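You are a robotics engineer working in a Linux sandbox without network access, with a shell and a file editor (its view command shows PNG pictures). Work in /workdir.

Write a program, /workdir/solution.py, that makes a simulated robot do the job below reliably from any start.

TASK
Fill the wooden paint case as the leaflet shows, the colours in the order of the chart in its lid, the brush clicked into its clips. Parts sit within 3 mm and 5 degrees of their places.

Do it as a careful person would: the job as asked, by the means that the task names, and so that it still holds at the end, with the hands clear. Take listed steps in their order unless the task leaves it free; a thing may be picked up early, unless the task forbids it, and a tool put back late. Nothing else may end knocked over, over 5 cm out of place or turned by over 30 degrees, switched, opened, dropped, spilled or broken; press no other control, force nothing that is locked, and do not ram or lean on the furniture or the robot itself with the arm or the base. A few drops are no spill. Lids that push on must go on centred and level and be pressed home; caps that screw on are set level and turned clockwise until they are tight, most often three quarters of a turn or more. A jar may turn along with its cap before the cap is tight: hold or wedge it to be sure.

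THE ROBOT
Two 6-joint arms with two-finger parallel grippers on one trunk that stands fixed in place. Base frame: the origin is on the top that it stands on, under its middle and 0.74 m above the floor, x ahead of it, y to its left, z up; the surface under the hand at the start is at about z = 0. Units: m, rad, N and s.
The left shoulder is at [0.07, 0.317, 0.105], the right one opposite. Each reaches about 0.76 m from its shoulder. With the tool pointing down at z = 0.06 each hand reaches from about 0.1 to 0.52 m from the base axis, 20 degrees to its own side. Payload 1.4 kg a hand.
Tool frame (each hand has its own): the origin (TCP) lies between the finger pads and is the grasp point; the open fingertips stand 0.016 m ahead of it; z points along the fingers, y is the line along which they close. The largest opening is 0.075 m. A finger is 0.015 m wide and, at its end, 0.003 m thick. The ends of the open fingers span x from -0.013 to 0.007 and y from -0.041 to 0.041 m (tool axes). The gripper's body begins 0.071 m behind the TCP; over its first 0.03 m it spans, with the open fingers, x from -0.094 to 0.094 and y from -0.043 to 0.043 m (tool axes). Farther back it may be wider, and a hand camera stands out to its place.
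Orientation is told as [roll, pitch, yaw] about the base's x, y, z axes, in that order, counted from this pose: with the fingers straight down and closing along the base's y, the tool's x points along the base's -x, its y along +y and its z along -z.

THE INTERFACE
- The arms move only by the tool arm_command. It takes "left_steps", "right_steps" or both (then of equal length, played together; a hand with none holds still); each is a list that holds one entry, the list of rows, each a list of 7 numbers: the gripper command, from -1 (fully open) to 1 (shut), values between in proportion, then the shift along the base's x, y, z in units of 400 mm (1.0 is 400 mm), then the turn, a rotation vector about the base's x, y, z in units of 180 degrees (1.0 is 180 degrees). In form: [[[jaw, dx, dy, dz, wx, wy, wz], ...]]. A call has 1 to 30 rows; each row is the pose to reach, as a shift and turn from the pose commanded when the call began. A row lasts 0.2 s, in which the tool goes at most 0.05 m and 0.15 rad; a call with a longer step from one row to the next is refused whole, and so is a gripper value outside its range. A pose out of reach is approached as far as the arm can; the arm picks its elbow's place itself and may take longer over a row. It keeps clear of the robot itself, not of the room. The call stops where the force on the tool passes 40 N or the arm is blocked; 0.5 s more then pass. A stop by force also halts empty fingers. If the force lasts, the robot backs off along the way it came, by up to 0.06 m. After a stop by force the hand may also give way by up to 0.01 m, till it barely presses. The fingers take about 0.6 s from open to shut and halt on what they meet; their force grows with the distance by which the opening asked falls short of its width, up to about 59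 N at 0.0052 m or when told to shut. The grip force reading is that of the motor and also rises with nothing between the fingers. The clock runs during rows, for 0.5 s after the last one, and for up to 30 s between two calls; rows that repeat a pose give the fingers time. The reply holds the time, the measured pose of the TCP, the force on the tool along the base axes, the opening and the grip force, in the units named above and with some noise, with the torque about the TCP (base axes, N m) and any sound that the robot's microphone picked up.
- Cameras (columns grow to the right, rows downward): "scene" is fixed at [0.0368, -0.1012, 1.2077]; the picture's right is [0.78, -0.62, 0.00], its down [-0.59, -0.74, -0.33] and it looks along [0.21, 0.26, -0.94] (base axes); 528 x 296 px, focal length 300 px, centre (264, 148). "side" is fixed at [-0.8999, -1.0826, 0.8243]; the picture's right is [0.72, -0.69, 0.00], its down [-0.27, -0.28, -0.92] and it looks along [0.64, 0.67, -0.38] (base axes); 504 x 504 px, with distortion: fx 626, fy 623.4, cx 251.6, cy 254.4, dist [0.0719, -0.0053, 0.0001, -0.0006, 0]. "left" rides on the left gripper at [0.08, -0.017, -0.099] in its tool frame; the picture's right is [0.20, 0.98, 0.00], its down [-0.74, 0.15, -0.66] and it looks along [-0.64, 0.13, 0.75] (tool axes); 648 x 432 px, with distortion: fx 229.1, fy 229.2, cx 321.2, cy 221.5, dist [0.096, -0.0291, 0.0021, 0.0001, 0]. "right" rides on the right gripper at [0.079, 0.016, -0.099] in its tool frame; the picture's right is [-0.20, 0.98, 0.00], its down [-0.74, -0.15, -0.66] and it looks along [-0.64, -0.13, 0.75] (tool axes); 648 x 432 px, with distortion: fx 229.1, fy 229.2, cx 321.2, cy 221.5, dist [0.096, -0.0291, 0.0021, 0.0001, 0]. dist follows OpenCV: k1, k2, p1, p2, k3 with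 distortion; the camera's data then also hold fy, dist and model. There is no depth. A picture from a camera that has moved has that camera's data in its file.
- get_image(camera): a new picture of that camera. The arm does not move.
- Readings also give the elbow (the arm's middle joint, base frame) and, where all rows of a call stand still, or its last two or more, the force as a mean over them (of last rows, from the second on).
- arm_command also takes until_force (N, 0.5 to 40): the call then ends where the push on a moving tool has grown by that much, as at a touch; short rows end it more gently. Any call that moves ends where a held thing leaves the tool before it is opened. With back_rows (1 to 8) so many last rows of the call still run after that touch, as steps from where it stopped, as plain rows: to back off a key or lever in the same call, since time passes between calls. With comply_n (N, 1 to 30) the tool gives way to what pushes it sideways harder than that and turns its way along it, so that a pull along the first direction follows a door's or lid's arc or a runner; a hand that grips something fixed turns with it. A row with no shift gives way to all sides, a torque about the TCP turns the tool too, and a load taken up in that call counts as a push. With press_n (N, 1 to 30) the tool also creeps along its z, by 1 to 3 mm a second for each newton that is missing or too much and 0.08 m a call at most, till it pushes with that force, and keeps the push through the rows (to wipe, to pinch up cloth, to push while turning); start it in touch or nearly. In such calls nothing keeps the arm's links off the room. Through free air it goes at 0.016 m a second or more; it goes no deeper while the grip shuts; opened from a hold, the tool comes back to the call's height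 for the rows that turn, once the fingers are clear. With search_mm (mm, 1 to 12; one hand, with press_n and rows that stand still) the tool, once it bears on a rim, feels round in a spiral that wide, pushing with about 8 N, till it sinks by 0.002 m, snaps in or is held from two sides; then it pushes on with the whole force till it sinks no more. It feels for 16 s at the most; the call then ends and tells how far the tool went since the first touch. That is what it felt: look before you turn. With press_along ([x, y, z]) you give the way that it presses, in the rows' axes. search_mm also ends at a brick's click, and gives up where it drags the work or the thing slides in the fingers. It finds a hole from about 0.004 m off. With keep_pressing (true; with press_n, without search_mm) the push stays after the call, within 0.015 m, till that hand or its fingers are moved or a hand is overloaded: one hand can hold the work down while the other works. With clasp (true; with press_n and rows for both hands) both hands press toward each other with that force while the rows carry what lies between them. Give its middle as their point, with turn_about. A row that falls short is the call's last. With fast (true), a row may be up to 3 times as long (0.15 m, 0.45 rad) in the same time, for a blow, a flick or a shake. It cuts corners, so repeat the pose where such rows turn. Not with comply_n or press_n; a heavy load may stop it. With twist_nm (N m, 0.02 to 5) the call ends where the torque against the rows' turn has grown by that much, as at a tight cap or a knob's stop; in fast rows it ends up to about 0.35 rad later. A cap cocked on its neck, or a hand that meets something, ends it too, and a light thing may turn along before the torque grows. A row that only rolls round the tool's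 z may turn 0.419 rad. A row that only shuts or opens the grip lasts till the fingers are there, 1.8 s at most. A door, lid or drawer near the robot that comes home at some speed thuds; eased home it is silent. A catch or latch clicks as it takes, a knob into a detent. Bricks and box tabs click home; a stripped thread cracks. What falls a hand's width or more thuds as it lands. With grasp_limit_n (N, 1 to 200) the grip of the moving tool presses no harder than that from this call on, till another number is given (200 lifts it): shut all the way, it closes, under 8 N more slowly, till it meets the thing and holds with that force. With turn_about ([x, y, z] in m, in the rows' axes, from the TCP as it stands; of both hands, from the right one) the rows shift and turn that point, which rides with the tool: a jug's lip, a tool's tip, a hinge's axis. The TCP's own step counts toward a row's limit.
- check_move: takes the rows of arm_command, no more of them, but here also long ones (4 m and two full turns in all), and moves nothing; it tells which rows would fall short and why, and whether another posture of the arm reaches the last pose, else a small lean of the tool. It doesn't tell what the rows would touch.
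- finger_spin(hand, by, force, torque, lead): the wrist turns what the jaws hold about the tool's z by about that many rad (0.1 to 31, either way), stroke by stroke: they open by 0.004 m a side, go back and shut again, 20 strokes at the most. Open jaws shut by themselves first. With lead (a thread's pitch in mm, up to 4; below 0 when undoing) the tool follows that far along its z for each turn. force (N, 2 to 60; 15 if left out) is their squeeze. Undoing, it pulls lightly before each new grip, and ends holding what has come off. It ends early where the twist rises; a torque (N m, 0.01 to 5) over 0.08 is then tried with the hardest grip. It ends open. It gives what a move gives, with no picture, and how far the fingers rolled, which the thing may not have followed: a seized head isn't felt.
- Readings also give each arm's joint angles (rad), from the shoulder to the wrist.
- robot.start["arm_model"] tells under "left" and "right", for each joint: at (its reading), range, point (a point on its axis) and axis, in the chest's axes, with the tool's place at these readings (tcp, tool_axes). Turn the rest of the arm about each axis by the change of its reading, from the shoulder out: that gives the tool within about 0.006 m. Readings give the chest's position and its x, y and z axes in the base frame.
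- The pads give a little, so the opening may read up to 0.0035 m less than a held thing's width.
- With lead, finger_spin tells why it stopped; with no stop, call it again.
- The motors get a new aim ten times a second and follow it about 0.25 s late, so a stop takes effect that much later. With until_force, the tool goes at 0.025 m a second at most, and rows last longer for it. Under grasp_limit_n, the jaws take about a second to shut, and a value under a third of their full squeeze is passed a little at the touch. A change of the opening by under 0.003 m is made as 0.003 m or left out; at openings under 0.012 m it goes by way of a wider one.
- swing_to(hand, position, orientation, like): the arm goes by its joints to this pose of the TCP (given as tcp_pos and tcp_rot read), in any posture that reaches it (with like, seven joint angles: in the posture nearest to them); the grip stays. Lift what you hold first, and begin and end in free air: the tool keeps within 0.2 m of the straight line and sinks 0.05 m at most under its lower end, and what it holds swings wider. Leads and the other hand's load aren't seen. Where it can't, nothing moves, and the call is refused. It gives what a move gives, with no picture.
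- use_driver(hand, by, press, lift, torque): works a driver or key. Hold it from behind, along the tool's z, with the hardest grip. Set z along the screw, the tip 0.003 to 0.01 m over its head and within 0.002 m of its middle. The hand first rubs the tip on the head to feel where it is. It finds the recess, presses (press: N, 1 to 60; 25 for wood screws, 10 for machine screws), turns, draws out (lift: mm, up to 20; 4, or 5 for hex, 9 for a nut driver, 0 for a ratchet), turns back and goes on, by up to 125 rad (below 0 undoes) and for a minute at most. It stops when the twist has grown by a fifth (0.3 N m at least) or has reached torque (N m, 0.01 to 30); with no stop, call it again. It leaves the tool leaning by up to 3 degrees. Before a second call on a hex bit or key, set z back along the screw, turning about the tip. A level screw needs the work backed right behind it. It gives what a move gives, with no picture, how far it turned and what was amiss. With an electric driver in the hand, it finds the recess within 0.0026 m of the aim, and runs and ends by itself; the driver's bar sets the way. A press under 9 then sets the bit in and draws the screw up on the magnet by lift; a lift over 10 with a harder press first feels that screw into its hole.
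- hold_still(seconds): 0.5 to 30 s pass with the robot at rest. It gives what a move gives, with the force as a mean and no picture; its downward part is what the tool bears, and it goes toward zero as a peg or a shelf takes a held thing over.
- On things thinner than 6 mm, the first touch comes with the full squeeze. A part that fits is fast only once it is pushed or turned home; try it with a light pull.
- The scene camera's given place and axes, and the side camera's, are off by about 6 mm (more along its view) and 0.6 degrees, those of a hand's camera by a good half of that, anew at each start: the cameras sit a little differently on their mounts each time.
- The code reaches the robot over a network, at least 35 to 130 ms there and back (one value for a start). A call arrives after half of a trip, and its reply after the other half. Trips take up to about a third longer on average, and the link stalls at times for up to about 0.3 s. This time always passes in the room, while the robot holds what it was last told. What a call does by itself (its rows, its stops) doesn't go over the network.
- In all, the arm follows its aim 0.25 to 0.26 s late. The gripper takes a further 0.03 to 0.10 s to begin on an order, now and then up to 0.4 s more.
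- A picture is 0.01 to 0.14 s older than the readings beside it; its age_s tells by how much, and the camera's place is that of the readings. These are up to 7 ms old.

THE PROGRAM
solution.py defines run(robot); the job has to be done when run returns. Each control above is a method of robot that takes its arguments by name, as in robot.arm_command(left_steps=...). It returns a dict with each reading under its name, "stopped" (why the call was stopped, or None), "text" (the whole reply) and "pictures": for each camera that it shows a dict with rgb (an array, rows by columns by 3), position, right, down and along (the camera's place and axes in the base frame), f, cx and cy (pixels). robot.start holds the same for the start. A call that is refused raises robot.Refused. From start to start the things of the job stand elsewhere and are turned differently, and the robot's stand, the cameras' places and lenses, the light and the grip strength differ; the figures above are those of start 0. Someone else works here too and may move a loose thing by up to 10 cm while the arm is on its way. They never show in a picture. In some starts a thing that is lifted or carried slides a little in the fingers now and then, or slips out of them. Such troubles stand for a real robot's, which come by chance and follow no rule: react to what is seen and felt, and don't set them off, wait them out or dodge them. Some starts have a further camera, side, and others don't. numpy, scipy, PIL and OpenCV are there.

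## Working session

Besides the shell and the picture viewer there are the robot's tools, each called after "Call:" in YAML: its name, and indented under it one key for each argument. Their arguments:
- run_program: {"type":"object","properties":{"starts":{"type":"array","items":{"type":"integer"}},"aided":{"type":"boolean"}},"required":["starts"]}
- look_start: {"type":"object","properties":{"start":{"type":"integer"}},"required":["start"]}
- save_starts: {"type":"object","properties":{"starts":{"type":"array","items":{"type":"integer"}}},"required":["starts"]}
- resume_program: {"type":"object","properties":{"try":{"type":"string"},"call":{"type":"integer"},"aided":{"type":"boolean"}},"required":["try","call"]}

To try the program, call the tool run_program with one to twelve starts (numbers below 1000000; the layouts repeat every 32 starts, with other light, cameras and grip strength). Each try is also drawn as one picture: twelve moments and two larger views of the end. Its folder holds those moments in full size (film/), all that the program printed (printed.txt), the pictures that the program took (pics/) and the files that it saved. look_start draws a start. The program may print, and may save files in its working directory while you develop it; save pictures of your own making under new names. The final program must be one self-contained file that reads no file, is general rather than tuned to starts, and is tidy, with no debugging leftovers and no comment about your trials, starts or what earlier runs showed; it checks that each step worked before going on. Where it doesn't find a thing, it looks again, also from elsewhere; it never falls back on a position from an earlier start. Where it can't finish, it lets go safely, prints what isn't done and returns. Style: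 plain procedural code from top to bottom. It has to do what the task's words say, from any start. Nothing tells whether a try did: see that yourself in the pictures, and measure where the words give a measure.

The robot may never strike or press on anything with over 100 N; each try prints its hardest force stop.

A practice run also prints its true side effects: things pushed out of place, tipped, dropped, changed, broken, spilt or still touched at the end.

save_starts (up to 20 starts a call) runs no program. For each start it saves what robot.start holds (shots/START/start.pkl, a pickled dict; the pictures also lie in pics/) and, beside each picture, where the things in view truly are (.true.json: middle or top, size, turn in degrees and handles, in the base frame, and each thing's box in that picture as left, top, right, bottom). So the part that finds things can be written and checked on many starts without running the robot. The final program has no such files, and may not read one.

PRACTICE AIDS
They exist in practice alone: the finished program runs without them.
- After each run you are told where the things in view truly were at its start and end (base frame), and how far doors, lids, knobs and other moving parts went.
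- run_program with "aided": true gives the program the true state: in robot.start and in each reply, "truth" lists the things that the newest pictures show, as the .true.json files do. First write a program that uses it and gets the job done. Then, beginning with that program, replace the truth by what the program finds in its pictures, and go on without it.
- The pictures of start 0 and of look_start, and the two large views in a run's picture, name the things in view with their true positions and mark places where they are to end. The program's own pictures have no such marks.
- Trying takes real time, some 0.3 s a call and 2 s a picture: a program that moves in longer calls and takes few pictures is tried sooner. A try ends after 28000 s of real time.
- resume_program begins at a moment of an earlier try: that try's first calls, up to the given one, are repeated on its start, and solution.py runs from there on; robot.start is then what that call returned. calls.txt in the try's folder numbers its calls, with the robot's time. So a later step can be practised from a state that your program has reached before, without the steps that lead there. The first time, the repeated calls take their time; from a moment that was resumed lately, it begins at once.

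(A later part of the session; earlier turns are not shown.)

```bash
cd /workdir; cat src/f_fit.py src/g_find.py
```

```text
# ---------------------------------------------------------------- edges of the things (mm)
# A row holds a point, the edge's direction, the outward direction, and the contrast:
# 1 if the inner side is the brighter, -1 if the darker, 0 if that varies.

def line(a, b, outward, contrast, step=3):
    a, b = np.array(a, float), np.array(b, float)
    length = norm(b - a)
    points = a + np.linspace(1.5, length - 1.5, max(3, int(length / step)))[:, None] * (b - a) / length
    return np.c_[points * MM, np.tile(np.r_[(b - a) / length, outward, contrast], (len(points), 1))]


def rectangle(x, y, half_x, half_y, z, contrast, step=3):
    return np.vstack([edge for s in (-1, 1) for edge in (
        line([x - half_x, y + s * half_y, z], [x + half_x, y + s * half_y, z], [0, s, 0], contrast, step),
        line([x + s * half_x, y - half_y, z], [x + s * half_x, y + half_y, z], [s, 0, 0], contrast, step))])


def circle(x, y, radius, z, contrast, count=32):
    a = np.arange(count) * 2 * np.pi / count
    c, s, zero = np.cos(a), np.sin(a), 0 * a
    return np.c_[np.c_[x + radius * c, y + radius * s, z + zero] * MM, -s, c, zero, c, s, zero, contrast + zero]


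def moved_edges(T, edges):
    return np.c_[apply(T, edges[:, :3]), edges[:, 3:6] @ T[:3, :3].T, edges[:, 6:9] @ T[:3, :3].T, edges[:, 9]]


WELLS = [(30 * k - 90, y) for y in (38, -38) for k in range(7)]
SWATCHES = [(30 * k - 122, z) for z in (114.7, 51.2) for k in range(7)]
CHART_PLANE = LID @ shift(0, 20.6 * MM, 0) @ spin(0, 90.35 * DEG)
EDGES = {
    'case': np.vstack([rectangle(0, 0, 148, 76, 26, 0, 7), rectangle(0, 0, 142.3, 70.1, 26, -1, 7),
                       line([78, -70, 19.5], [78, 70, 19.5], [-1, 0, 0], 1, 6), rectangle(110, -50, 20.6, 7.6, 19.5, -1, 5),
                       circle(110, 46, 20.6, 19.5, -1, 20), circle(110, -2, 20.6, 19.5, -1, 20)]
                      + [moved_edges(CHART_PLANE, rectangle(x, z, 12.4, 19.7, 0, -1, 9)) for x, z in SWATCHES[:13]]),
    'insert': np.vstack([rectangle(0, 0, 109.4, 69.4, 10, 1, 6)]
                        + [rectangle(x, y, 12.45, 18.4, 10, -1, 6) for x, y in WELLS]),
    'dipper': np.vstack([circle(0, 0, 20, 34, 1), circle(0, 0, 19, 34, -1)]),
    'eraser': np.vstack([rectangle(0, 0, 19.75, 6.65, 25.6, 0, 2)]),
    'brush': np.vstack([edge for s in (-1, 1) for edge in (
        line([-85, 2.2 * s, 0], [-35, 4 * s, 0], [0, s, 0], 0), line([-35, 4 * s, 0], [41, 4 * s, 0], [0, s, 0], 0))]
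        + [line([41, -3, 3], [41, 3, 3], [1, 0, 0], -1, 1), line([-85, -2, 0], [-85, 2, 0], [-1, 0, 0], 0, 1)]),
}

# The share of a thing's edge points that a picture has to bear out.
SUPPORT = {'case': .55, 'insert': .55, 'pan': .42, 'dipper': .42, 'eraser': .7, 'brush': .6}


def edges_of(kind, seen):
    """A thing's edges when it has this pose in the camera's frame; outlines change with the side it is seen from."""
    eye = inv(seen)[:3, 3]
    if kind == 'brush':
        return moved_edges(spin(0, np.arctan2(-eye[1], eye[2])), EDGES[kind])
    if kind != 'pan':
        return EDGES[kind]
    edges = []
    for k, (x, y) in enumerate([(12, 18), (18, 12)] * 2):
        side = spin(2, k * np.pi / 2)
        _, out, up = eye @ side[:3, :3] / MM - [0, y, 15]
        z = 15 if out > 0 else 15.9
        edges.append(moved_edges(side, line([2 - x, y - 2, z], [x - 2, y - 2, z], [0, 1, 0], -1)))
        if out > -up:
            edges.append(moved_edges(side, line([-x, y, 14.8], [x, y, 14.8], [0, 1, 0], 1)))
    return np.vstack(edges)


def finger_edges(width):
    edges = []
    for s in (-1, 1):
        def at(x, y, z):
            return [x, s * (width / 2 / MM + y), z]
        knee = at(7.41, 7.07, -12.25)
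        edges += [line(at(7.15, 2.41, 15.1), knee, [0, s, 0], -1, 2), line(knee, at(7.83, 17.36, -37.97), [0, s, 0], -1, 2),
                  line(at(-9.5, 0, 10.57), at(-27.5, 0, -13.84), [0, -s, 0], -1, 2),
                  line(at(7.23, -1.1, 14.22), at(7.23, 2.7, 14.22), [0, 0, 1], -1)]
    return np.vstack(edges)


# ---------------------------------------------------------------- fitting a thing's edges to a picture

def pixels(view, P):
    """Pixels of points that are given in the camera's frame."""
    z = np.maximum(P[..., 2], 1e-4)
    x, y = P[..., 0] / z, P[..., 1] / z
    r = np.minimum(x * x + y * y, 3.)
    k1, k2, p1, p2, _ = view.lens
    gain = 1 + r * (k1 + k2 * r)
    return np.stack([x * gain + 2 * p1 * x * y + p2 * (r + 2 * x * x),
                     y * gain + 2 * p2 * x * y + p1 * (r + 2 * y * y)], -1) * view.focal + view.centre


def project(view, points):
    return pixels(view, apply(inv(view.pose), points))


def on_level(view, uv, z):
    """Where the rays of these pixels meet the height z, and how steeply."""
    rays = cv2.undistortPoints(((np.reshape(uv, (-1, 1, 2)) - view.centre) / view.focal), np.eye(3), view.lens)[:, 0]
    rays = np.c_[rays, np.ones(len(rays))] @ view.pose[:3, :3].T
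    return view.pose[:3, 3] + rays * (z - view.pose[2, 3]) / np.minimum(rays[:, 2:], -1e-3), -rays[:, 2] / norm(rays)


def sample(image, uv, border=cv2.BORDER_REPLICATE):
    rows = np.clip(uv, -99, 9999).reshape(-1, uv.shape[-2], 2).astype(np.float32)
    return cv2.remap(image, rows, None, cv2.INTER_LINEAR, borderMode=border).reshape(uv.shape[:-1] + image.shape[2:])


def open_area(view):
    """Mask of the picture without the hand itself."""
    mask = np.pad(np.ones(np.array(view.rgb.shape[:2]) - 8, np.uint8), 4)
    if view.arm:
        points = finger_points(view.width)[:, :3].reshape(2, -1, 8, 3)
        parts = [finger[k:k + 2].reshape(-1, 3) for finger in points for k in range(len(finger) - 1)]
        for part in parts + [grid([-.096, .003], np.linspace(-.05, .05, 5), [-.057, -.085])]:
            hull = cv2.convexHull(np.int32(np.round(pixels(view, apply(inv(true_mount(view.arm)), part)))))
            cv2.fillConvexPoly(mask, hull, 0)
        mask = cv2.erode(mask, np.ones((5, 5), np.uint8))
    return mask


def in_sight(view, points, blocks=(), slack=.0012):
    shrunk = [(pose, half - slack - .15 * np.array([r, r, 0]), r) for pose, half, r in blocks]
    seen = sample(view.mask, project(view, points), cv2.BORDER_CONSTANT) > 0
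    return seen & (apply(inv(view.pose), points)[:, 2] > .03) & ~hidden(view.pose[None, :3, 3], points, shrunk)[0]


def edge_profiles(view, T, edges, reach):
    """Edge strength across each edge point, and how the point moves across with the pose T (in the camera's frame)."""
    E = moved_edges(T, edges)
    uv = pixels(view, E[:, :3])
    along = pixels(view, E[:, :3] + E[:, 3:6] * 1e-4) - uv
    along /= norm(along)[:, None] + 1e-12
    across = along[:, ::-1] * [1, -1]
    across *= np.where(((pixels(view, E[:, :3] + E[:, 6:9] * 1e-4) - uv) * across).sum(1) < 0, -1, 1)[:, None]
    slope = ((pixels(view, apply(T @ motion(np.eye(6) * 1e-5), edges[:, :3])) - uv) * across).sum(2).T / 1e-5
    offsets = np.arange(-reach - 1, reach + 1.1, .5)
    strip = sum(sample(view.rgb, (uv + k * along)[:, None] + offsets[:, None] * across[:, None]) for k in (-1, 0, 1)) / 3
    step = strip[:, :-4] - strip[:, 4:]
    strength = np.where(edges[:, 9:] == 0, norm(step) / 1.7, step.mean(2) * edges[:, 9:])
    return offsets[2:-2], strength, slope


def fit_edges(view, T, edges, spread):
    """Fit a pose in the camera's frame that is known to within spread (a 6 x 6 root of its covariance).

    Returns the pose, the share of the edge points that were found, and the picture's evidence:
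    rows and residuals that weigh a small change of the pose.
    """
    guess = T
    slope = edge_profiles(view, T, edges, 1)[2]
    reach = int(np.clip(2.5 * np.percentile(norm(slope @ spread), 90), 3, 40))
    offsets, strength, slope = edge_profiles(view, T, edges, reach)
    best, scale = np.zeros(6), 1.
    for _ in range(1 + int(np.log2(reach / 2))):
        width = 1 + 2 * int(reach * scale / 6)
        smooth = cv2.dilate(np.sqrt(np.clip(strength, 3, 40)).astype(np.float32), np.ones((1, width), np.uint8))
        tries = np.vstack([best, best + scale * RANDOM.normal(size=(1200, 6))])
        index = np.clip(np.round((tries @ (slope @ spread).T + reach) * 2).astype(int), 0, len(offsets) - 1)
        best = tries[(smooth[np.arange(len(edges)), index].mean(1) - .03 * (tries ** 2).sum(1)).argmax()]
        scale /= 2
    T = T @ motion(spread @ best)
    to_prior = np.linalg.inv(spread)
    for reach in (3, 2.5, 2, 1.5, 1.5):
        offsets, strength, slope = edge_profiles(view, T, edges, reach + .5)
        peaks = (strength[:, 1:-1] >= strength[:, :-2]) & (strength[:, 1:-1] > strength[:, 2:])
        k = (peaks * np.minimum(strength[:, 1:-1], 40) * np.exp(-(offsets[1:-1] / reach) ** 2)).argmax(1)
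        a, b, c = (strength[np.arange(len(k)), k + j] for j in range(3))
        miss = offsets[k + 1] + .25 * np.clip((a - c) / np.minimum(a - 2 * b + c, -1e-6), -1, 1)
        found = peaks[np.arange(len(k)), k] & (b > 4)
        weight = found * np.minimum(b / 15, 1) / (1 + (miss / (.45 * reach)) ** 2) ** 2
        weight *= min(1, 6 / np.sqrt(len(edges))) / .4 ** 2
        rows = np.c_[slope, edges[:, 9]]
        info = rows.T @ (rows * weight[:, None]) + np.diag([0] * 6 + [1 / .3 ** 2])
        pull = rows.T @ (weight * miss)
        info, pull = info[:6, :6] - np.outer(info[6, :6], info[6, :6]) / info[6, 6], pull[:6] - info[6, :6] * pull[6] / info[6, 6]
        change = np.linalg.solve(info + to_prior.T @ to_prior, pull - to_prior.T @ to_prior @ twist(inv(guess) @ T))
        T = T @ motion(change)
    root = np.linalg.cholesky(info + np.eye(6)).T
    return Bag(pose=T, support=(found & (np.abs(miss) < 1.2)).mean(), root=root,
               residual=np.linalg.solve(root.T, pull - info @ change))


def adjoint(T):
    """Carries a small motion of the frame T over to the frame that T is given in."""
    A = np.zeros(T.shape[:-2] + (6, 6))
    A[..., :3, :3] = A[..., 3:, 3:] = T[..., :3, :3]
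    A[..., :3, 3:] = np.cross(T[..., :3, 3, None], T[..., :3, :3], axis=-2)
    return A


def spread_of(sideways, upward, tilt, turn):
    return np.diag([sideways * MM, sideways * MM, upward * MM, tilt * DEG, tilt * DEG, turn * DEG])


# ---------------------------------------------------------------- calibration

def calibrate(rounds=3):
    """Adjust the arms' calibration, the cameras' poses and the things' poses to all sightings together."""
    views, sightings = world.views, world.sightings
    bodies = list({id(s.body): s.body for s in sightings if s.body}.values())
    place = {id(x): 60 + 6 * k for k, x in enumerate(views + bodies)}
    for _ in range(rounds):
        spread = np.concatenate([CALIBRATION_SPREAD] * 2 + [VIEW_SPREAD] * len(views) + [BODY_SPREAD] * len(bodies))
        state = np.concatenate([a.cal for a in world.arms] + [v.slip for v in views] + [b.error for b in bodies])
        info, pull = np.diag(spread ** -2.), -state / spread ** 2
        slopes = pose_views()
        for s in sightings:
            view, arm = s.view, s.view.arm
            first = 30 * world.arms.index(arm)
            columns = np.arange(first, first + 30)
            if s.body:
                seen = inv(view.pose) @ s.body.pose
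                slope = np.hstack([-adjoint(inv(seen)) @ slopes[id(view)], np.eye(6)])
                columns = np.r_[columns, place[id(view)] + np.arange(6), place[id(s.body)] + np.arange(6)]
            else:
                seen = inv(true_mount(arm))
                slope = np.c_[np.zeros((6, 24)), -adjoint(inv(seen))]
            s.miss = s.residual - s.root @ twist(inv(s.pose) @ seen)
            slope = s.root @ slope / (1 + s.miss @ s.miss / world.leniency) ** .75
            info[np.ix_(columns, columns)] += slope.T @ slope
            pull[columns] += slope.T @ s.miss / (1 + s.miss @ s.miss / world.leniency) ** .75
        change = np.linalg.solve(info * spread * spread[:, None], pull * spread) * spread
        for k, arm in enumerate(world.arms):
            arm.cal = arm.cal + change[30 * k:30 * k + 30]
        for view in views:
            view.slip = view.slip + change[place[id(view)]:][:6]
        for body in bodies:
            step = change[place[id(body)]:][:6]
            body.pose, body.error = body.pose @ motion(step), body.error + step * (BODY_SPREAD < .01)
        world.leniency = max(12, world.leniency / 3)
    pose_views()


VIEW_SPREAD = np.array([.0004] * 3 + [.0015] * 3)
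BODY_SPREAD = np.array([1, 1, .0001, .001, .001, 10])


def pose_views():
    """Bring the views' poses up to date; returns how each changes with its arm's calibration and its own slip."""
    slopes = {}
    for arm in world.arms:
        views = [v for v in world.views if v.arm is arm]
        if views:
            q, torque, way, slip = (np.array([getattr(v, key) for v in views]) for key in ('q', 'torque', 'way', 'slip'))
            poses = np.array([links(arm.base @ motion(cal[18:24]), q + joint_errors(cal, torque, way))[-1]
                              @ motion(slip) @ arm.mount @ motion(cal[24:])
                              for cal in arm.cal + np.vstack([np.zeros(30), np.eye(30) * 1e-6])])
            change = twist(inv(poses[0]) @ poses[1:]) / 1e-6
            for k, view in enumerate(views):
                view.pose = poses[0, k]
                slopes[id(view)] = np.c_[change[:, k].T, adjoint(inv(true_mount(arm)))]
    return slopes


def paint_patches(view):
    """Plain patches of the size of a pan's paint: their rough poses and colours."""
    smooth = cv2.GaussianBlur(np.sqrt(view.rgb + 10) * 2, (0, 0), .8)
    ripple = np.sqrt((cv2.Sobel(smooth, cv2.CV_32F, 1, 0) ** 2 + cv2.Sobel(smooth, cv2.CV_32F, 0, 1) ** 2).sum(2))
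    patches = []
    for limit in (3, 5, 8, 13):
        count, labels, stats, _ = cv2.connectedComponentsWithStats(np.uint8(ripple < limit), connectivity=4)
        for k in np.flatnonzero((stats[:, 4] > 20) & (stats[:, 4] < 9000)):
            x, y, w, h, _ = stats[k]
            inside = labels[y:y + h, x:x + w] == k
            grown = cv2.dilate(np.pad(np.uint8(inside), 2), np.ones((3, 3), np.uint8))
            outline = max(cv2.findContours(grown, cv2.RETR_EXTERNAL, cv2.CHAIN_APPROX_NONE)[0], key=len)[:, 0] + [x - 2, y - 2]
            points, steep = on_level(view, outline, .016)
            points = np.float32(points[:, :2] / MM)
            centre, (a, b), angle = cv2.minAreaRect(points)
            short, long = sorted((a, b))
            pose = flat(centre[0] * MM, centre[1] * MM, (angle + 90 * (a > b)) * DEG)
            if (steep.min() > .4 and 12 < short < 28 and max(23, 1.2 * short) < long < 42
                    and cv2.contourArea(points) > .78 * a * b and view.mask[y:y + h, x:x + w][inside].all()
                    and all(norm((pose - p.pose)[:2, 3]) > .012 for p in patches)):
                patches.append(Bag(pose=pose, colour=np.median(view.rgb[y:y + h, x:x + w][inside], 0)))
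    return patches


# ---------------------------------------------------------------- finding things by their colours

def probes(points, *labels):
    """Points of a thing (mm) with the colours that they may show."""
    return np.array(points, float) * MM, np.isin(np.arange(7), labels)


def outline(half_x, half_y, z, count=4):
    along = np.linspace(-1, 1, count)
    return np.vstack([grid(along * half_x, [-half_y, half_y], [z]), grid([-half_x, half_x], along[1:-1] * half_y, [z])])


def on_lid(x, y, z):
    return apply(LID, grid(x, y, z) * MM) / MM


def on_sheet(y, z):
    return apply(SHEET, grid([0], y, z) * MM) / MM


ROUND = circle(0, 0, 1, 0, 0, 12)[:, :3] / MM
PROBES = {
    'case': [probes(np.vstack([outline(143, 72, 24, 5), outline(100, 30, 10, 3)]), WOOD, PINK),
             probes(on_lid([-140, -50, 50, 140], [12], [146]), WOOD, PINK),
             probes(np.vstack([grid([-120, -40, 40, 120], [-88], [12]), grid([-160, 160], [-50, 0, 50], [12])]), TABLE)],
    'leaflet': [probes(on_sheet(np.linspace(-202, 202, 6), [10, 30]), PALE), probes(on_sheet([-202, 202], [80, 160, 240]), PALE),
                probes(on_sheet([-135, -100, -65, 80, 120], [70]), WOOD, PINK, OTHER),
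                probes(grid([-7, -25], np.linspace(-200, 200, 5), [0]), TABLE),
                probes(grid([5, 20], [218, 235], [6]), TABLE), probes(grid([5, 20], [-218, -235], [6]), TABLE)],
    'insert': [probes(np.vstack([outline(106, 66, 10, 5), outline(70, 12, 10, 3)]), PALE),
               probes(np.vstack([outline(116, 76, 6, 5), outline(130, 90, 6)]), TABLE, WOOD)],
    'eraser': [probes(np.vstack([outline(18, 5, 25), outline(18, 5, 12, 2)]), PINK),
               probes(np.vstack([outline(24, 12, 27), outline(26, 14, 10, 2)]), TABLE, PALE, WOOD, OTHER)],
    'dipper': [probes(np.vstack([ROUND * 17.5, ROUND[::3] * 8]) + [0, 0, 34], PALE, OTHER),
               probes(ROUND * 23 + [0, 0, 34], TABLE, WOOD)],
    'brush': [probes(grid([-50, -30, -10, 10, 30], [0], [0]), GREEN), probes(grid(np.linspace(-78, 37, 12), [0], [0]), GREEN, OTHER),
              probes(grid([45, 55, 65, 75], [0], [0]), WOOD, PINK),
              probes(np.vstack([grid([-75, -55, 55, 75], [-7, 7], [0]), grid([-91, 91], [0], [0])]), TABLE, PALE)],
}


def agreement(kind, views, poses):
    """For each pose and each group of probes, how well the views bear it out (0.5 where unseen)."""
    points = apply(poses, np.vstack([p for p, _ in PROBES[kind]]))
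    allowed = np.vstack([np.tile(a, (len(p), 1)) for p, a in PROBES[kind]])
    votes, count = np.zeros((2,) + points.shape[:2])
    centres = poses[:, :3, 3] + [0, 0, .015]
    for view in views:
        ray = view.pose[:3, 3] - centres
        weight = np.minimum(1, (.3 / norm(ray)) ** 2) * np.clip(ray[:, 2] / norm(ray) / .3 - 1, 0, 1)
        use = np.flatnonzero((weight > .05) & ~hidden(view.pose[None, :3, 3], centres, tall_blocks(kind))[0])
        P = apply(inv(view.pose), points[use])
        uv = np.clip(pixels(view, P) + .5, 0, np.array(view.labels.shape[::-1]) - 1).astype(int)
        labels = view.labels[uv[..., 1], uv[..., 0]] * (P[..., 2] > .03)
        votes[use] += weight[use, None] * allowed[np.arange(len(allowed)), labels]
        count[use] += weight[use, None] * (labels > 0)
    share = (votes + .02) / (count + .04)
    ends = np.cumsum([len(p) for p, _ in PROBES[kind]])
    return np.stack([group.mean(1) for group in np.split(share, ends[:-1], 1)], 1)


def vacant(poses, name):
    """Whether these poses lie on the table and off all other things."""
    balls = np.c_[poses[:, :2, 3], np.full(len(poses), .008), np.full(len(poses), .005)]
    on_table = (poses[:, :2, 3] @ WALL_NORMALS < world.table_reach - .06 * (name == 'leaflet')).all(1)
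    return (distances(balls[:, None], standing(skip=[name])) > 0) & on_table & (poses[:, 0, 3] > -.1)


def search(thing, views, rest=np.eye(4), near=None):
    """The pose, resting as given, in which the views show this thing best, and its agreement."""
    points, allowed = PROBES[thing.kind][0]
    points = apply(rest, points)
    seeds = []
    for view in views:
        spots = np.argwhere(allowed[view.labels[::2, ::2]])[:, ::-1] * 2.
        if len(spots):
            ground, steep = on_level(view, spots[RANDOM.integers(len(spots), size=min(2000, 3 * len(spots)))], points[:, 2].mean())
            seeds += list(ground[steep > .4])
    seeds = np.reshape(seeds, (-1, 3))
    yaws = RANDOM.uniform(-np.pi, np.pi, len(seeds)) / (3 if thing.kind == 'leaflet' else 1)
    anchor = points[RANDOM.integers(len(points), size=len(seeds))]
    poses = flat(seeds[:, 0], seeds[:, 1], yaws) @ shift(-anchor[:, 0], -anchor[:, 1], 0)
    if near is not None:
        poses = poses[norm(poses[:, :2, 3] - near[:2, 3]) < .16]
    poses = RANDOM.permutation(poses[vacant(poses, thing.name)])[:4000] if len(poses) else poses
    if not len(poses):
        return None, 0
    scores = agreement(thing.kind, views, poses @ rest).mean(1)
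    size = np.ptp(points[:, :2], axis=0).max()
    for step, keep in enumerate((40, 30, 20, 10, 6, 4, 3, 2, 1)):
        poses = poses[np.argsort(-scores)[:keep]]
        jolt = RANDOM.normal(size=(3, len(poses), 20 + 6 * step)) * .65 ** step
        jolt[:, :, 0] = 0
        tries = poses[:, None] @ flat(.12 * size * jolt[0], .12 * size * jolt[1], .3 * jolt[2])
        scores = agreement(thing.kind, views, tries.reshape(-1, 4, 4) @ rest).mean(1) * vacant(tries.reshape(-1, 4, 4), thing.name)
        scores = scores.reshape(tries.shape[:2])
        poses, scores = tries[np.arange(len(poses)), scores.argmax(1)], scores.max(1)
    return poses[0] @ rest, scores[0]


# The colours of the chart, in its order, as they look where the table looks like TABLE_COLOUR.
CHART = {'yellow': (221, 194, 37), 'orange': (222, 111, 47), 'red': (197, 56, 52), 'pink': (215, 99, 146),
         'purple': (89, 54, 131), 'blue': (57, 78, 155), 'teal': (52, 145, 144), 'green': (70, 132, 67),
         'gold': (190, 142, 59), 'beige': (214, 185, 143), 'brown': (104, 71, 58), 'grey': (124, 124, 127),
         'black': (41, 40, 39), 'white': (229, 225, 218)}
TABLE_COLOUR = np.array([128, 142, 156.])


def colour_misfit(view, rgb):
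    """How far a colour in this view is from each colour of the chart."""
    warm, green, bright = view.table - tints(TABLE_COLOUR)
    balanced = (rgb + 8) / np.exp([bright - green + warm / 2, bright, bright - green - warm / 2])
    return norm((tints(balanced + 14) - tints(np.array(list(CHART.values())) + 22.)) * [1, 1.3, .8])


def labels_at(view, points):
    uv = np.clip(project(view, points) + .5, 0, np.array(view.labels.shape[::-1]) - 1).astype(int)
    return view.labels[uv[..., 1], uv[..., 0]]


def loose_pans(view):
    """Pans that stand on the table in this view, each with its pose and its colour."""
    pans = []
    for patch in paint_patches(view):
        around = labels_at(view, apply(patch.pose, outline(22, 28, 12, 5) * MM))
        if (around == TABLE).sum() >= max(5, .45 * (around != UNSEEN).sum()):
            seen = inv(view.pose) @ patch.pose
            fit = fit_edges(view, seen, edges_of('pan', seen), spread_of(2, 4, 2, 6))
            misfit = colour_misfit(view, patch.colour)
            if fit.support > (.45 if misfit[-1] == misfit.min() else .75):
                pans.append(Bag(view=view, seen=fit.pose, support=fit.support, misfit=misfit))
    return pans
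```

```bash
cd /workdir; cat src/h_survey.py src/i_plan.py
```

```text
# ---------------------------------------------------------------- looking over the table

CELLS = grid(np.arange(.02, .8, .035), np.arange(-.84, .85, .035), [.01])


def look(arm):
    return as_view(world.robot.get_image(camera=arm.name)['pictures'][arm.name], arm)


def measure(view, thing, pose, spread):
    """Fit a thing that is thought to be at this pose; None if too little of it is in sight."""
    edges = edges_of(thing.kind, inv(view.pose) @ pose)
    seen = in_sight(view, apply(pose, edges[:, :3]), standing(skip=[thing.name]) + placed(thing.kind, pose))
    if seen.sum() < 16:
        return None
    fit = fit_edges(view, inv(view.pose) @ pose, edges[seen], spread)
    fit.view, fit.share, fit.place = view, seen.mean(), view.pose @ fit.pose
    return fit


def level(pose, z=0.):
    return flat(pose[0, 3], pose[1, 3], heading(pose), z)


def missing():
    return [thing for thing in world.things.values() if thing.pose is None and thing.kind in SUPPORT]


def find_thing(thing, views):
    """Search for a thing by its colours, and make sure of it by its edges."""
    for height in (.017, .004) if thing.kind == 'brush' else (0,):
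        pose, score = search(thing, views, shift(0, 0, height))
        if score < .75:
            continue
        if thing.kind == 'leaflet':
            return pose
        nearest = sorted(views, key=lambda view: norm((view.pose - pose)[:3, 3]))[:7]
        fits = [measure(view, thing, pose, spread_of(4, 1.5, .5, 4)) for view in nearest]
        fits = [fit for fit in fits if fit and fit.share > .3 and fit.support > SUPPORT[thing.kind]]
        if fits:
            return level(max(fits, key=lambda fit: fit.share * fit.support).place, height)
    return None


def find_pans(views):
    """Give the colours that are missing to the pans that stand where nothing is known to be."""
    pans = [pan for view in views for pan in view.pans if abs((view.pose @ pan.seen)[2, 3]) < .009]
    pans.sort(key=lambda pan: norm(pan.seen[:3, 3]) / pan.support)
    groups = []
    for pan in pans:
        pose = level(pan.view.pose @ pan.seen)
        near = [group for group in groups if norm((group.pose - pose)[:2, 3]) < .022]
        if near:
            near[0].misfits.append(pan.misfit)
        elif vacant(pose[None], None)[0]:
            groups.append(Bag(pose=pose, misfits=[pan.misfit]))
    wanted = [k for k, name in enumerate(CHART) if world.things[name].pose is None]
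    if groups and wanted:
        cost = np.array([np.median(group.misfits, 0)[wanted] + .08 / len(group.misfits) for group in groups])
        for i, j in zip(*linear_sum_assignment(np.minimum(cost, .45))):
            if cost[i, j] < .45:
                world.things[list(CHART)[wanted[j]]].pose = groups[i].pose


def identify(views):
    for view in views:
        if not hasattr(view, 'pans'):
            view.pans = loose_pans(view)
    for thing in missing():
        pose = None if thing.kind == 'pan' else find_thing(thing, views)
        if pose is not None:
            thing.pose = pose if thing.last is None else thing.last
            set_pose(thing, pose)
            if thing.kind == 'brush' and pose[2, 3] > .01:
                world.things['rest'].pose = level(pose)
    find_pans(views)


def look_further(arms, views, weights):
    """Take one more picture, of the wanted part of the table that these views show worst."""
    if views:
        weights = weights * (1 - .7 * sight_quality(np.array([v.pose for v in views]), CELLS, tall_blocks())).prod(0)
    outlooks = [outlook for arm in arms for outlook in best_outlooks(arm, CELLS, weights)]
    for _, arm, q in sorted(outlooks, key=lambda outlook: -outlook[0]):
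        try:
            travel(arm, q, FULL_OPEN)
        except Trouble:
            continue
        views.append(look(arm))
        return


def within_reach(arms):
    """Weights for the table's cells: things lie mostly in front of the arms."""
    distance = np.min([norm(CELLS - arm.base[:3, 3]) for arm in arms], 0)
    on_table = (CELLS[:, :2] @ WALL_NORMALS < world.table_reach).all(1)
    return on_table * np.clip((.74 - distance) / .2, 0, 1) * np.clip((.82 - np.abs(CELLS[:, 1])) / .3, 0, 1)


def calibrate_on_colours():
    """First calibration: the fingers show how each camera sits, and pans of one colour are the same pan."""
    for view in world.views:
        fit = fit_edges(view, inv(true_mount(view.arm)), finger_edges(view.width), spread_of(3, 3, .25, .25))
        if fit.support > .6:
            world.sightings.append(Bag(**vars(fit), view=view, body=None))
    world.leniency = 3e4
    calibrate(3)
    for view in world.views:
        view.mask = open_area(view)
        view.pans = loose_pans(view)
    for k in range(len(CHART)):
        pans = [pan for view in world.views for pan in view.pans if pan.misfit.argmin() == k]
        if len(pans) > 1:
            poses = np.array([pan.view.pose @ pan.seen for pan in pans])
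            apart = norm(poses[:, None, :2, 3] - poses[:, :2, 3])
            middle = np.minimum(apart, .08).sum(1).argmin()
            body = Bag(pose=level(poses[middle]), error=np.zeros(6))
            for pan, pose, distance in zip(pans, poses, apart[middle]):
                if distance < .08:
                    seen = pan.seen @ spin(2, np.pi * (np.cos(heading(pose) - heading(body.pose)) < 0))
                    fit = fit_edges(pan.view, seen, edges_of('pan', seen), spread_of(1, 6, 3, 3))
                    world.sightings.append(Bag(**vars(fit), view=pan.view, body=body))
    world.leniency = 3e4
    calibrate(12)


def contents():
    return [thing for thing in world.things.values() if thing.done]


def set_pose(thing, pose):
    """The case and what sits in it move as one."""
    group = [world.things['case']] + contents()
    change = pose @ inv(thing.pose)
    for other in group if any(thing is member for member in group) else [thing]:
        other.pose = change @ other.pose


def lose(thing):
    thing.last, thing.pose, thing.body = thing.pose, None, None


def add_sightings(view, spread):
    """Note where this view shows the things that stand on the table; returns those that should be in it but are not."""
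    gone = []
    for thing in world.things.values():
        if thing.kind in SUPPORT and thing.pose is not None and not thing.done and not thing.held:
            far = norm((view.pose - thing.pose)[:3, 3])
            if thing.body is None and thing.kind in ('case', 'insert', 'pan') and abs(thing.pose[2, 3]) < .004:
                thing.body = Bag(pose=level(thing.pose), error=np.zeros(6))
            fit = far < .55 and measure(view, thing, thing.body.pose if thing.body else thing.pose, spread)
            if fit and thing.body and fit.support > .6 and fit.share > .3:
                world.sightings.append(Bag(**vars(fit), body=thing.body))
            elif fit and fit.support < .7 * SUPPORT[thing.kind] and fit.share > .7 and far < .26:
                gone.append(thing)
    return gone


def recalibrate(rounds):
    calibrate(rounds)
    for thing in world.things.values():
        if thing.body:
            set_pose(thing, thing.body.pose)


def calibrate_on_things():
    """Second calibration, on every thing that has been found in every picture that shows it."""
    world.sightings, world.leniency = [s for s in world.sightings if not s.body], 300
    for thing in world.things.values():
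        thing.body = None
    for view in world.views:
        add_sightings(view, spread_of(2, 2, .7, 2))
    recalibrate(6)


def learn_from(view):
    """Refine the calibration on a picture taken at work, and notice things that have been moved."""
    world.views.append(view)
    gone = add_sightings(view, spread_of(3, 3, .7, 2))
    if len(world.views) > 60:
        old = world.views.pop(30)
        world.sightings = [s for s in world.sightings if s.view is not old]
    world.leniency = 100
    recalibrate(3)
    view.pose = true_tool(view.arm, view.q) @ true_mount(view.arm)
    for thing in gone:
        lose(thing)
    if gone:
        identify([view])


def survey():
    """Calibrate the arms and find all things."""
    for arm in world.arms:
        views = []
        for _ in range(9):
            look_further([arm], views, within_reach([arm]) * (CELLS[:, 1] * arm.side > -.2))
            world.views += views[-1:]
    calibrate_on_colours()
    for view in world.views:
        extend_table(view)
    leaflet = world.things['leaflet']
    for attempt in range(10):
        for name in CHART:
            world.things[name].pose = None
        identify(world.views)
        if leaflet.pose is None:
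            leaflet.pose = find_thing(leaflet, world.views)
        world.surveyed = world.things['case'].pose is not None and (leaflet.pose is not None or attempt > 3)
        calibrate_on_things()
        if world.surveyed and not missing():
            break
        look_further(world.arms, world.views, within_reach(world.arms))


def seek(thing):
    """Look for a thing that is lost: round its last place first, and then all over the table."""
    views, weights = [], within_reach(world.arms)
    if thing.last is not None:
        weights = .03 * weights + np.exp(-(norm(CELLS - thing.last[:3, 3]) / .1) ** 2)
    for _ in range(8):
        if thing.pose is None:
            look_further(world.arms, views, weights)
            identify(views)


# ---------------------------------------------------------------- planning how a part gets to its place

HOVER = .035
PICK_GAP, PLACE_GAP = .008, .003
LIFTS = np.array([0, .01, .022, HOVER])
HOME, AGAINST, DIPPED, READY, ABOVE = range(5)


def seat(kind, parent, place, leads, tilt, ready, dip, turn=0):
    """The ways into a place in the parent (mm, degrees), each as the poses from HOME to ABOVE and one for drawing back.

    The places have hardly any play. So a part comes down short of its place with its leading end
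    tilted in, slides on until that end meets the wall, and levels out along that wall.
    """
    stages = np.array([[1, 0, 0], [2.5, dip, 1], [-2.5, dip, 1], [-2.5, ready, 1], [-2.5, HOVER / MM, 1], [0, 25, 0]])
    stages = shift(stages[:, 0] * MM * (tilt > 0), 0, stages[:, 1] * MM) @ spin(1, stages[:, 2] * tilt * DEG)
    home = flat(place[0] * MM, place[1] * MM, 0, place[2] * MM)
    return Bag(parent=parent, home=home @ spin(2, turn * DEG),
               paths=np.array([home @ spin(2, lead * DEG) @ stages @ spin(2, (turn - lead) * DEG) @ same
                               for lead in leads for same in TURNS[kind]]))


SEATS = {'insert': seat('insert', 'case', (-32, 0, 8), [180], 1, 23, 11),
         **{name: seat('pan', 'insert', (x, y, 4.3), (90, 270), 8, 11.5, 3.5) for name, (x, y) in zip(CHART, WELLS)},
         'first dipper': seat('dipper', 'case', (110, 46, 8), (0, 90, 180, 270), 8, 17.5, 10),
         'second dipper': seat('dipper', 'case', (110, -2, 8), (0, 90, 180, 270), 8, 17.5, 10),
         'eraser': seat('eraser', 'case', (110, -50, 8), (0, 180), 8, 17.5, 9),
         'brush': seat('brush', 'insert', (0, 0, 26.5), [0], 0, 12, 8, turn=180)}


def along(way, distance):
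    return shift(*np.moveaxis(way * distance, -1, 0))


def strain(arm, tools, widths, blocks):
    """Cost of each series of tool poses: it rises near obstacles and joint limits, and is infinite beyond them."""
    widths = np.broadcast_to(widths, tools.shape[:-3])
    cost = np.zeros(widths.shape)
    for stage in np.moveaxis(tools, -3, 0):
        live = np.isfinite(cost)
        q = readings_for(arm, stage[live])
        room, margin = clearance(arm, q, widths[live], blocks), np.minimum(q - LOWER, UPPER - q).min(-1)
        here = 3 * np.exp(-np.abs(room) / .002) + 3 * np.exp(-np.abs(margin) / .04) + np.abs(q[:, 4])
        cost[live] = np.maximum(cost[live], np.where((room > 0) & (margin > .015), here, np.inf))
    return cost


def ways_out(tools):
    """Straight up, or back along the fingers."""
    return np.stack([np.broadcast_to([0., 0., 1.], tools.shape[:-2] + (3,)), -tools[..., :3, 2]])


def pick_costs(arm, thing, poses, grips, blocks):
    """Costs of picking the part up, by way out, pose, turn and grip; and the tool poses."""
    tools = poses[:, None, None] @ TURNS[thing.kind][:, None] @ grips['pose']
    series = along(ways_out(tools)[..., None, :], LIFTS[:, None]) @ tools[..., None, :, :]
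    return strain(arm, series, grips['width'] + PICK_GAP, blocks) + grips['cost'], tools


def put_costs(arm, paths, grips, blocks):
    """Costs of following each path with each grip."""
    return strain(arm, paths[:, None] @ grips['pose'][:, None], grips['width'] + PLACE_GAP, blocks)


def seat_paths(thing):
    place = SEATS[thing.name]
    return world.things[place.parent].pose @ place.paths


def seat_costs(arm, thing):
    return put_costs(arm, seat_paths(thing), GRIPS[thing.kind], obstacles(arm, [thing.name])).min(0)


def free_spots(thing):
    """Paths down to some free spots of the table, and what it costs to take the part on from each to its seat."""
    reach = np.min([norm(CELLS - arm.base[:3, 3]) for arm in world.arms], 0)
    cells = RANDOM.permutation(CELLS[(reach > .17) & (reach < .45) & (CELLS[:, 0] > .12) & (np.abs(CELLS[:, 1]) < .5)])
    yaws = np.arange(0, 360 / len(TURNS[thing.kind]), 30) * DEG
    poses = flat(cells[:, :1], cells[:, 1:2], yaws, .004 * (thing.kind == 'brush'))
    points = apply(poses, surface_points(thing.kind))
    blocks = standing([thing.name]) + [block((-160, 160), (-135, 0), (0, 30), pose=world.things['case'].pose)]
    room = distances(np.concatenate([points, 0 * points[..., :1]], -1), blocks)
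    poses = poses.reshape(-1, 4, 4)[np.argsort(-room.ravel(), kind='stable')[:min((room > .012).sum(), 20 * len(yaws))]]
    onward = 40 + 100 * norm((poses - seat_paths(thing)[0, HOME])[:, :2, 3])
    for arm in world.arms:
        to_seat = seat_costs(arm, thing)
        useful = np.argsort(to_seat + GRIPS[thing.kind]['cost'])[:min(8, np.isfinite(to_seat).sum())]
        if len(useful) and len(poses):
            cost = pick_costs(arm, thing, poses, GRIPS[thing.kind][useful], obstacles(arm, [thing.name]))[0]
            onward = np.minimum(onward, (cost + to_seat[useful]).min((0, 2, 3)))
    return shift(0, 0, LIFTS) @ poses[:, None], onward


def best_pick(thing, grips, later_costs):
    """The cheapest way to pick the part up, given what it costs to go on with each grip; None if there is none."""
    best = None
    for arm in world.arms:
        pose = level(thing.pose, thing.pose[2, 3])
        cost, tools = pick_costs(arm, thing, pose[None], grips, obstacles(arm, [thing.name]))
        least = cost.min((0, 1, 2))
        useful = np.argsort(least)[:min(30, np.isfinite(least).sum())]
        if len(useful):
            cost = cost[..., useful] + later_costs(arm, useful)
            way, _, turn, k = np.unravel_index(cost.argmin(), cost.shape)
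            if cost.min() < (best.cost if best else np.inf):
                tool = tools[0, turn, useful[k]]
                best = Bag(arm=arm, cost=cost.min(), hold=inv(pose) @ tool, width=grips['width'][useful[k]], way=ways_out(tool)[way])
    return best


def plan_pick(thing, direct=True):
    """Take the part straight to its seat if that is easy enough, or else to a spot where it can be gripped anew."""
    grips = GRIPS[thing.kind]
    pick = best_pick(thing, grips, lambda arm, useful: seat_costs(arm, thing)[useful]) if direct else None
    if pick:
        pick.spots = None
        if pick.cost < 7:
            return pick
    paths, onward = free_spots(thing)

    def by_spot(arm, useful):
        put = put_costs(arm, (paths[:, None] @ TURNS[thing.kind][:, None]).reshape(-1, len(LIFTS), 4, 4), grips[useful],
                        obstacles(arm, [thing.name]))
        return (put + np.repeat(onward, len(TURNS[thing.kind]))[:, None]).min(0, initial=np.inf) + 3

    detour = best_pick(thing, grips, by_spot)
    if not pick and not detour and thing.kind in ('pan', 'dipper', 'eraser'):
        grips = rough_grips(thing.kind)
        detour = best_pick(thing, grips, by_spot)
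    if detour and (not pick or detour.cost < pick.cost):
        pick, pick.spots = detour, (paths, onward)
    return pick
```

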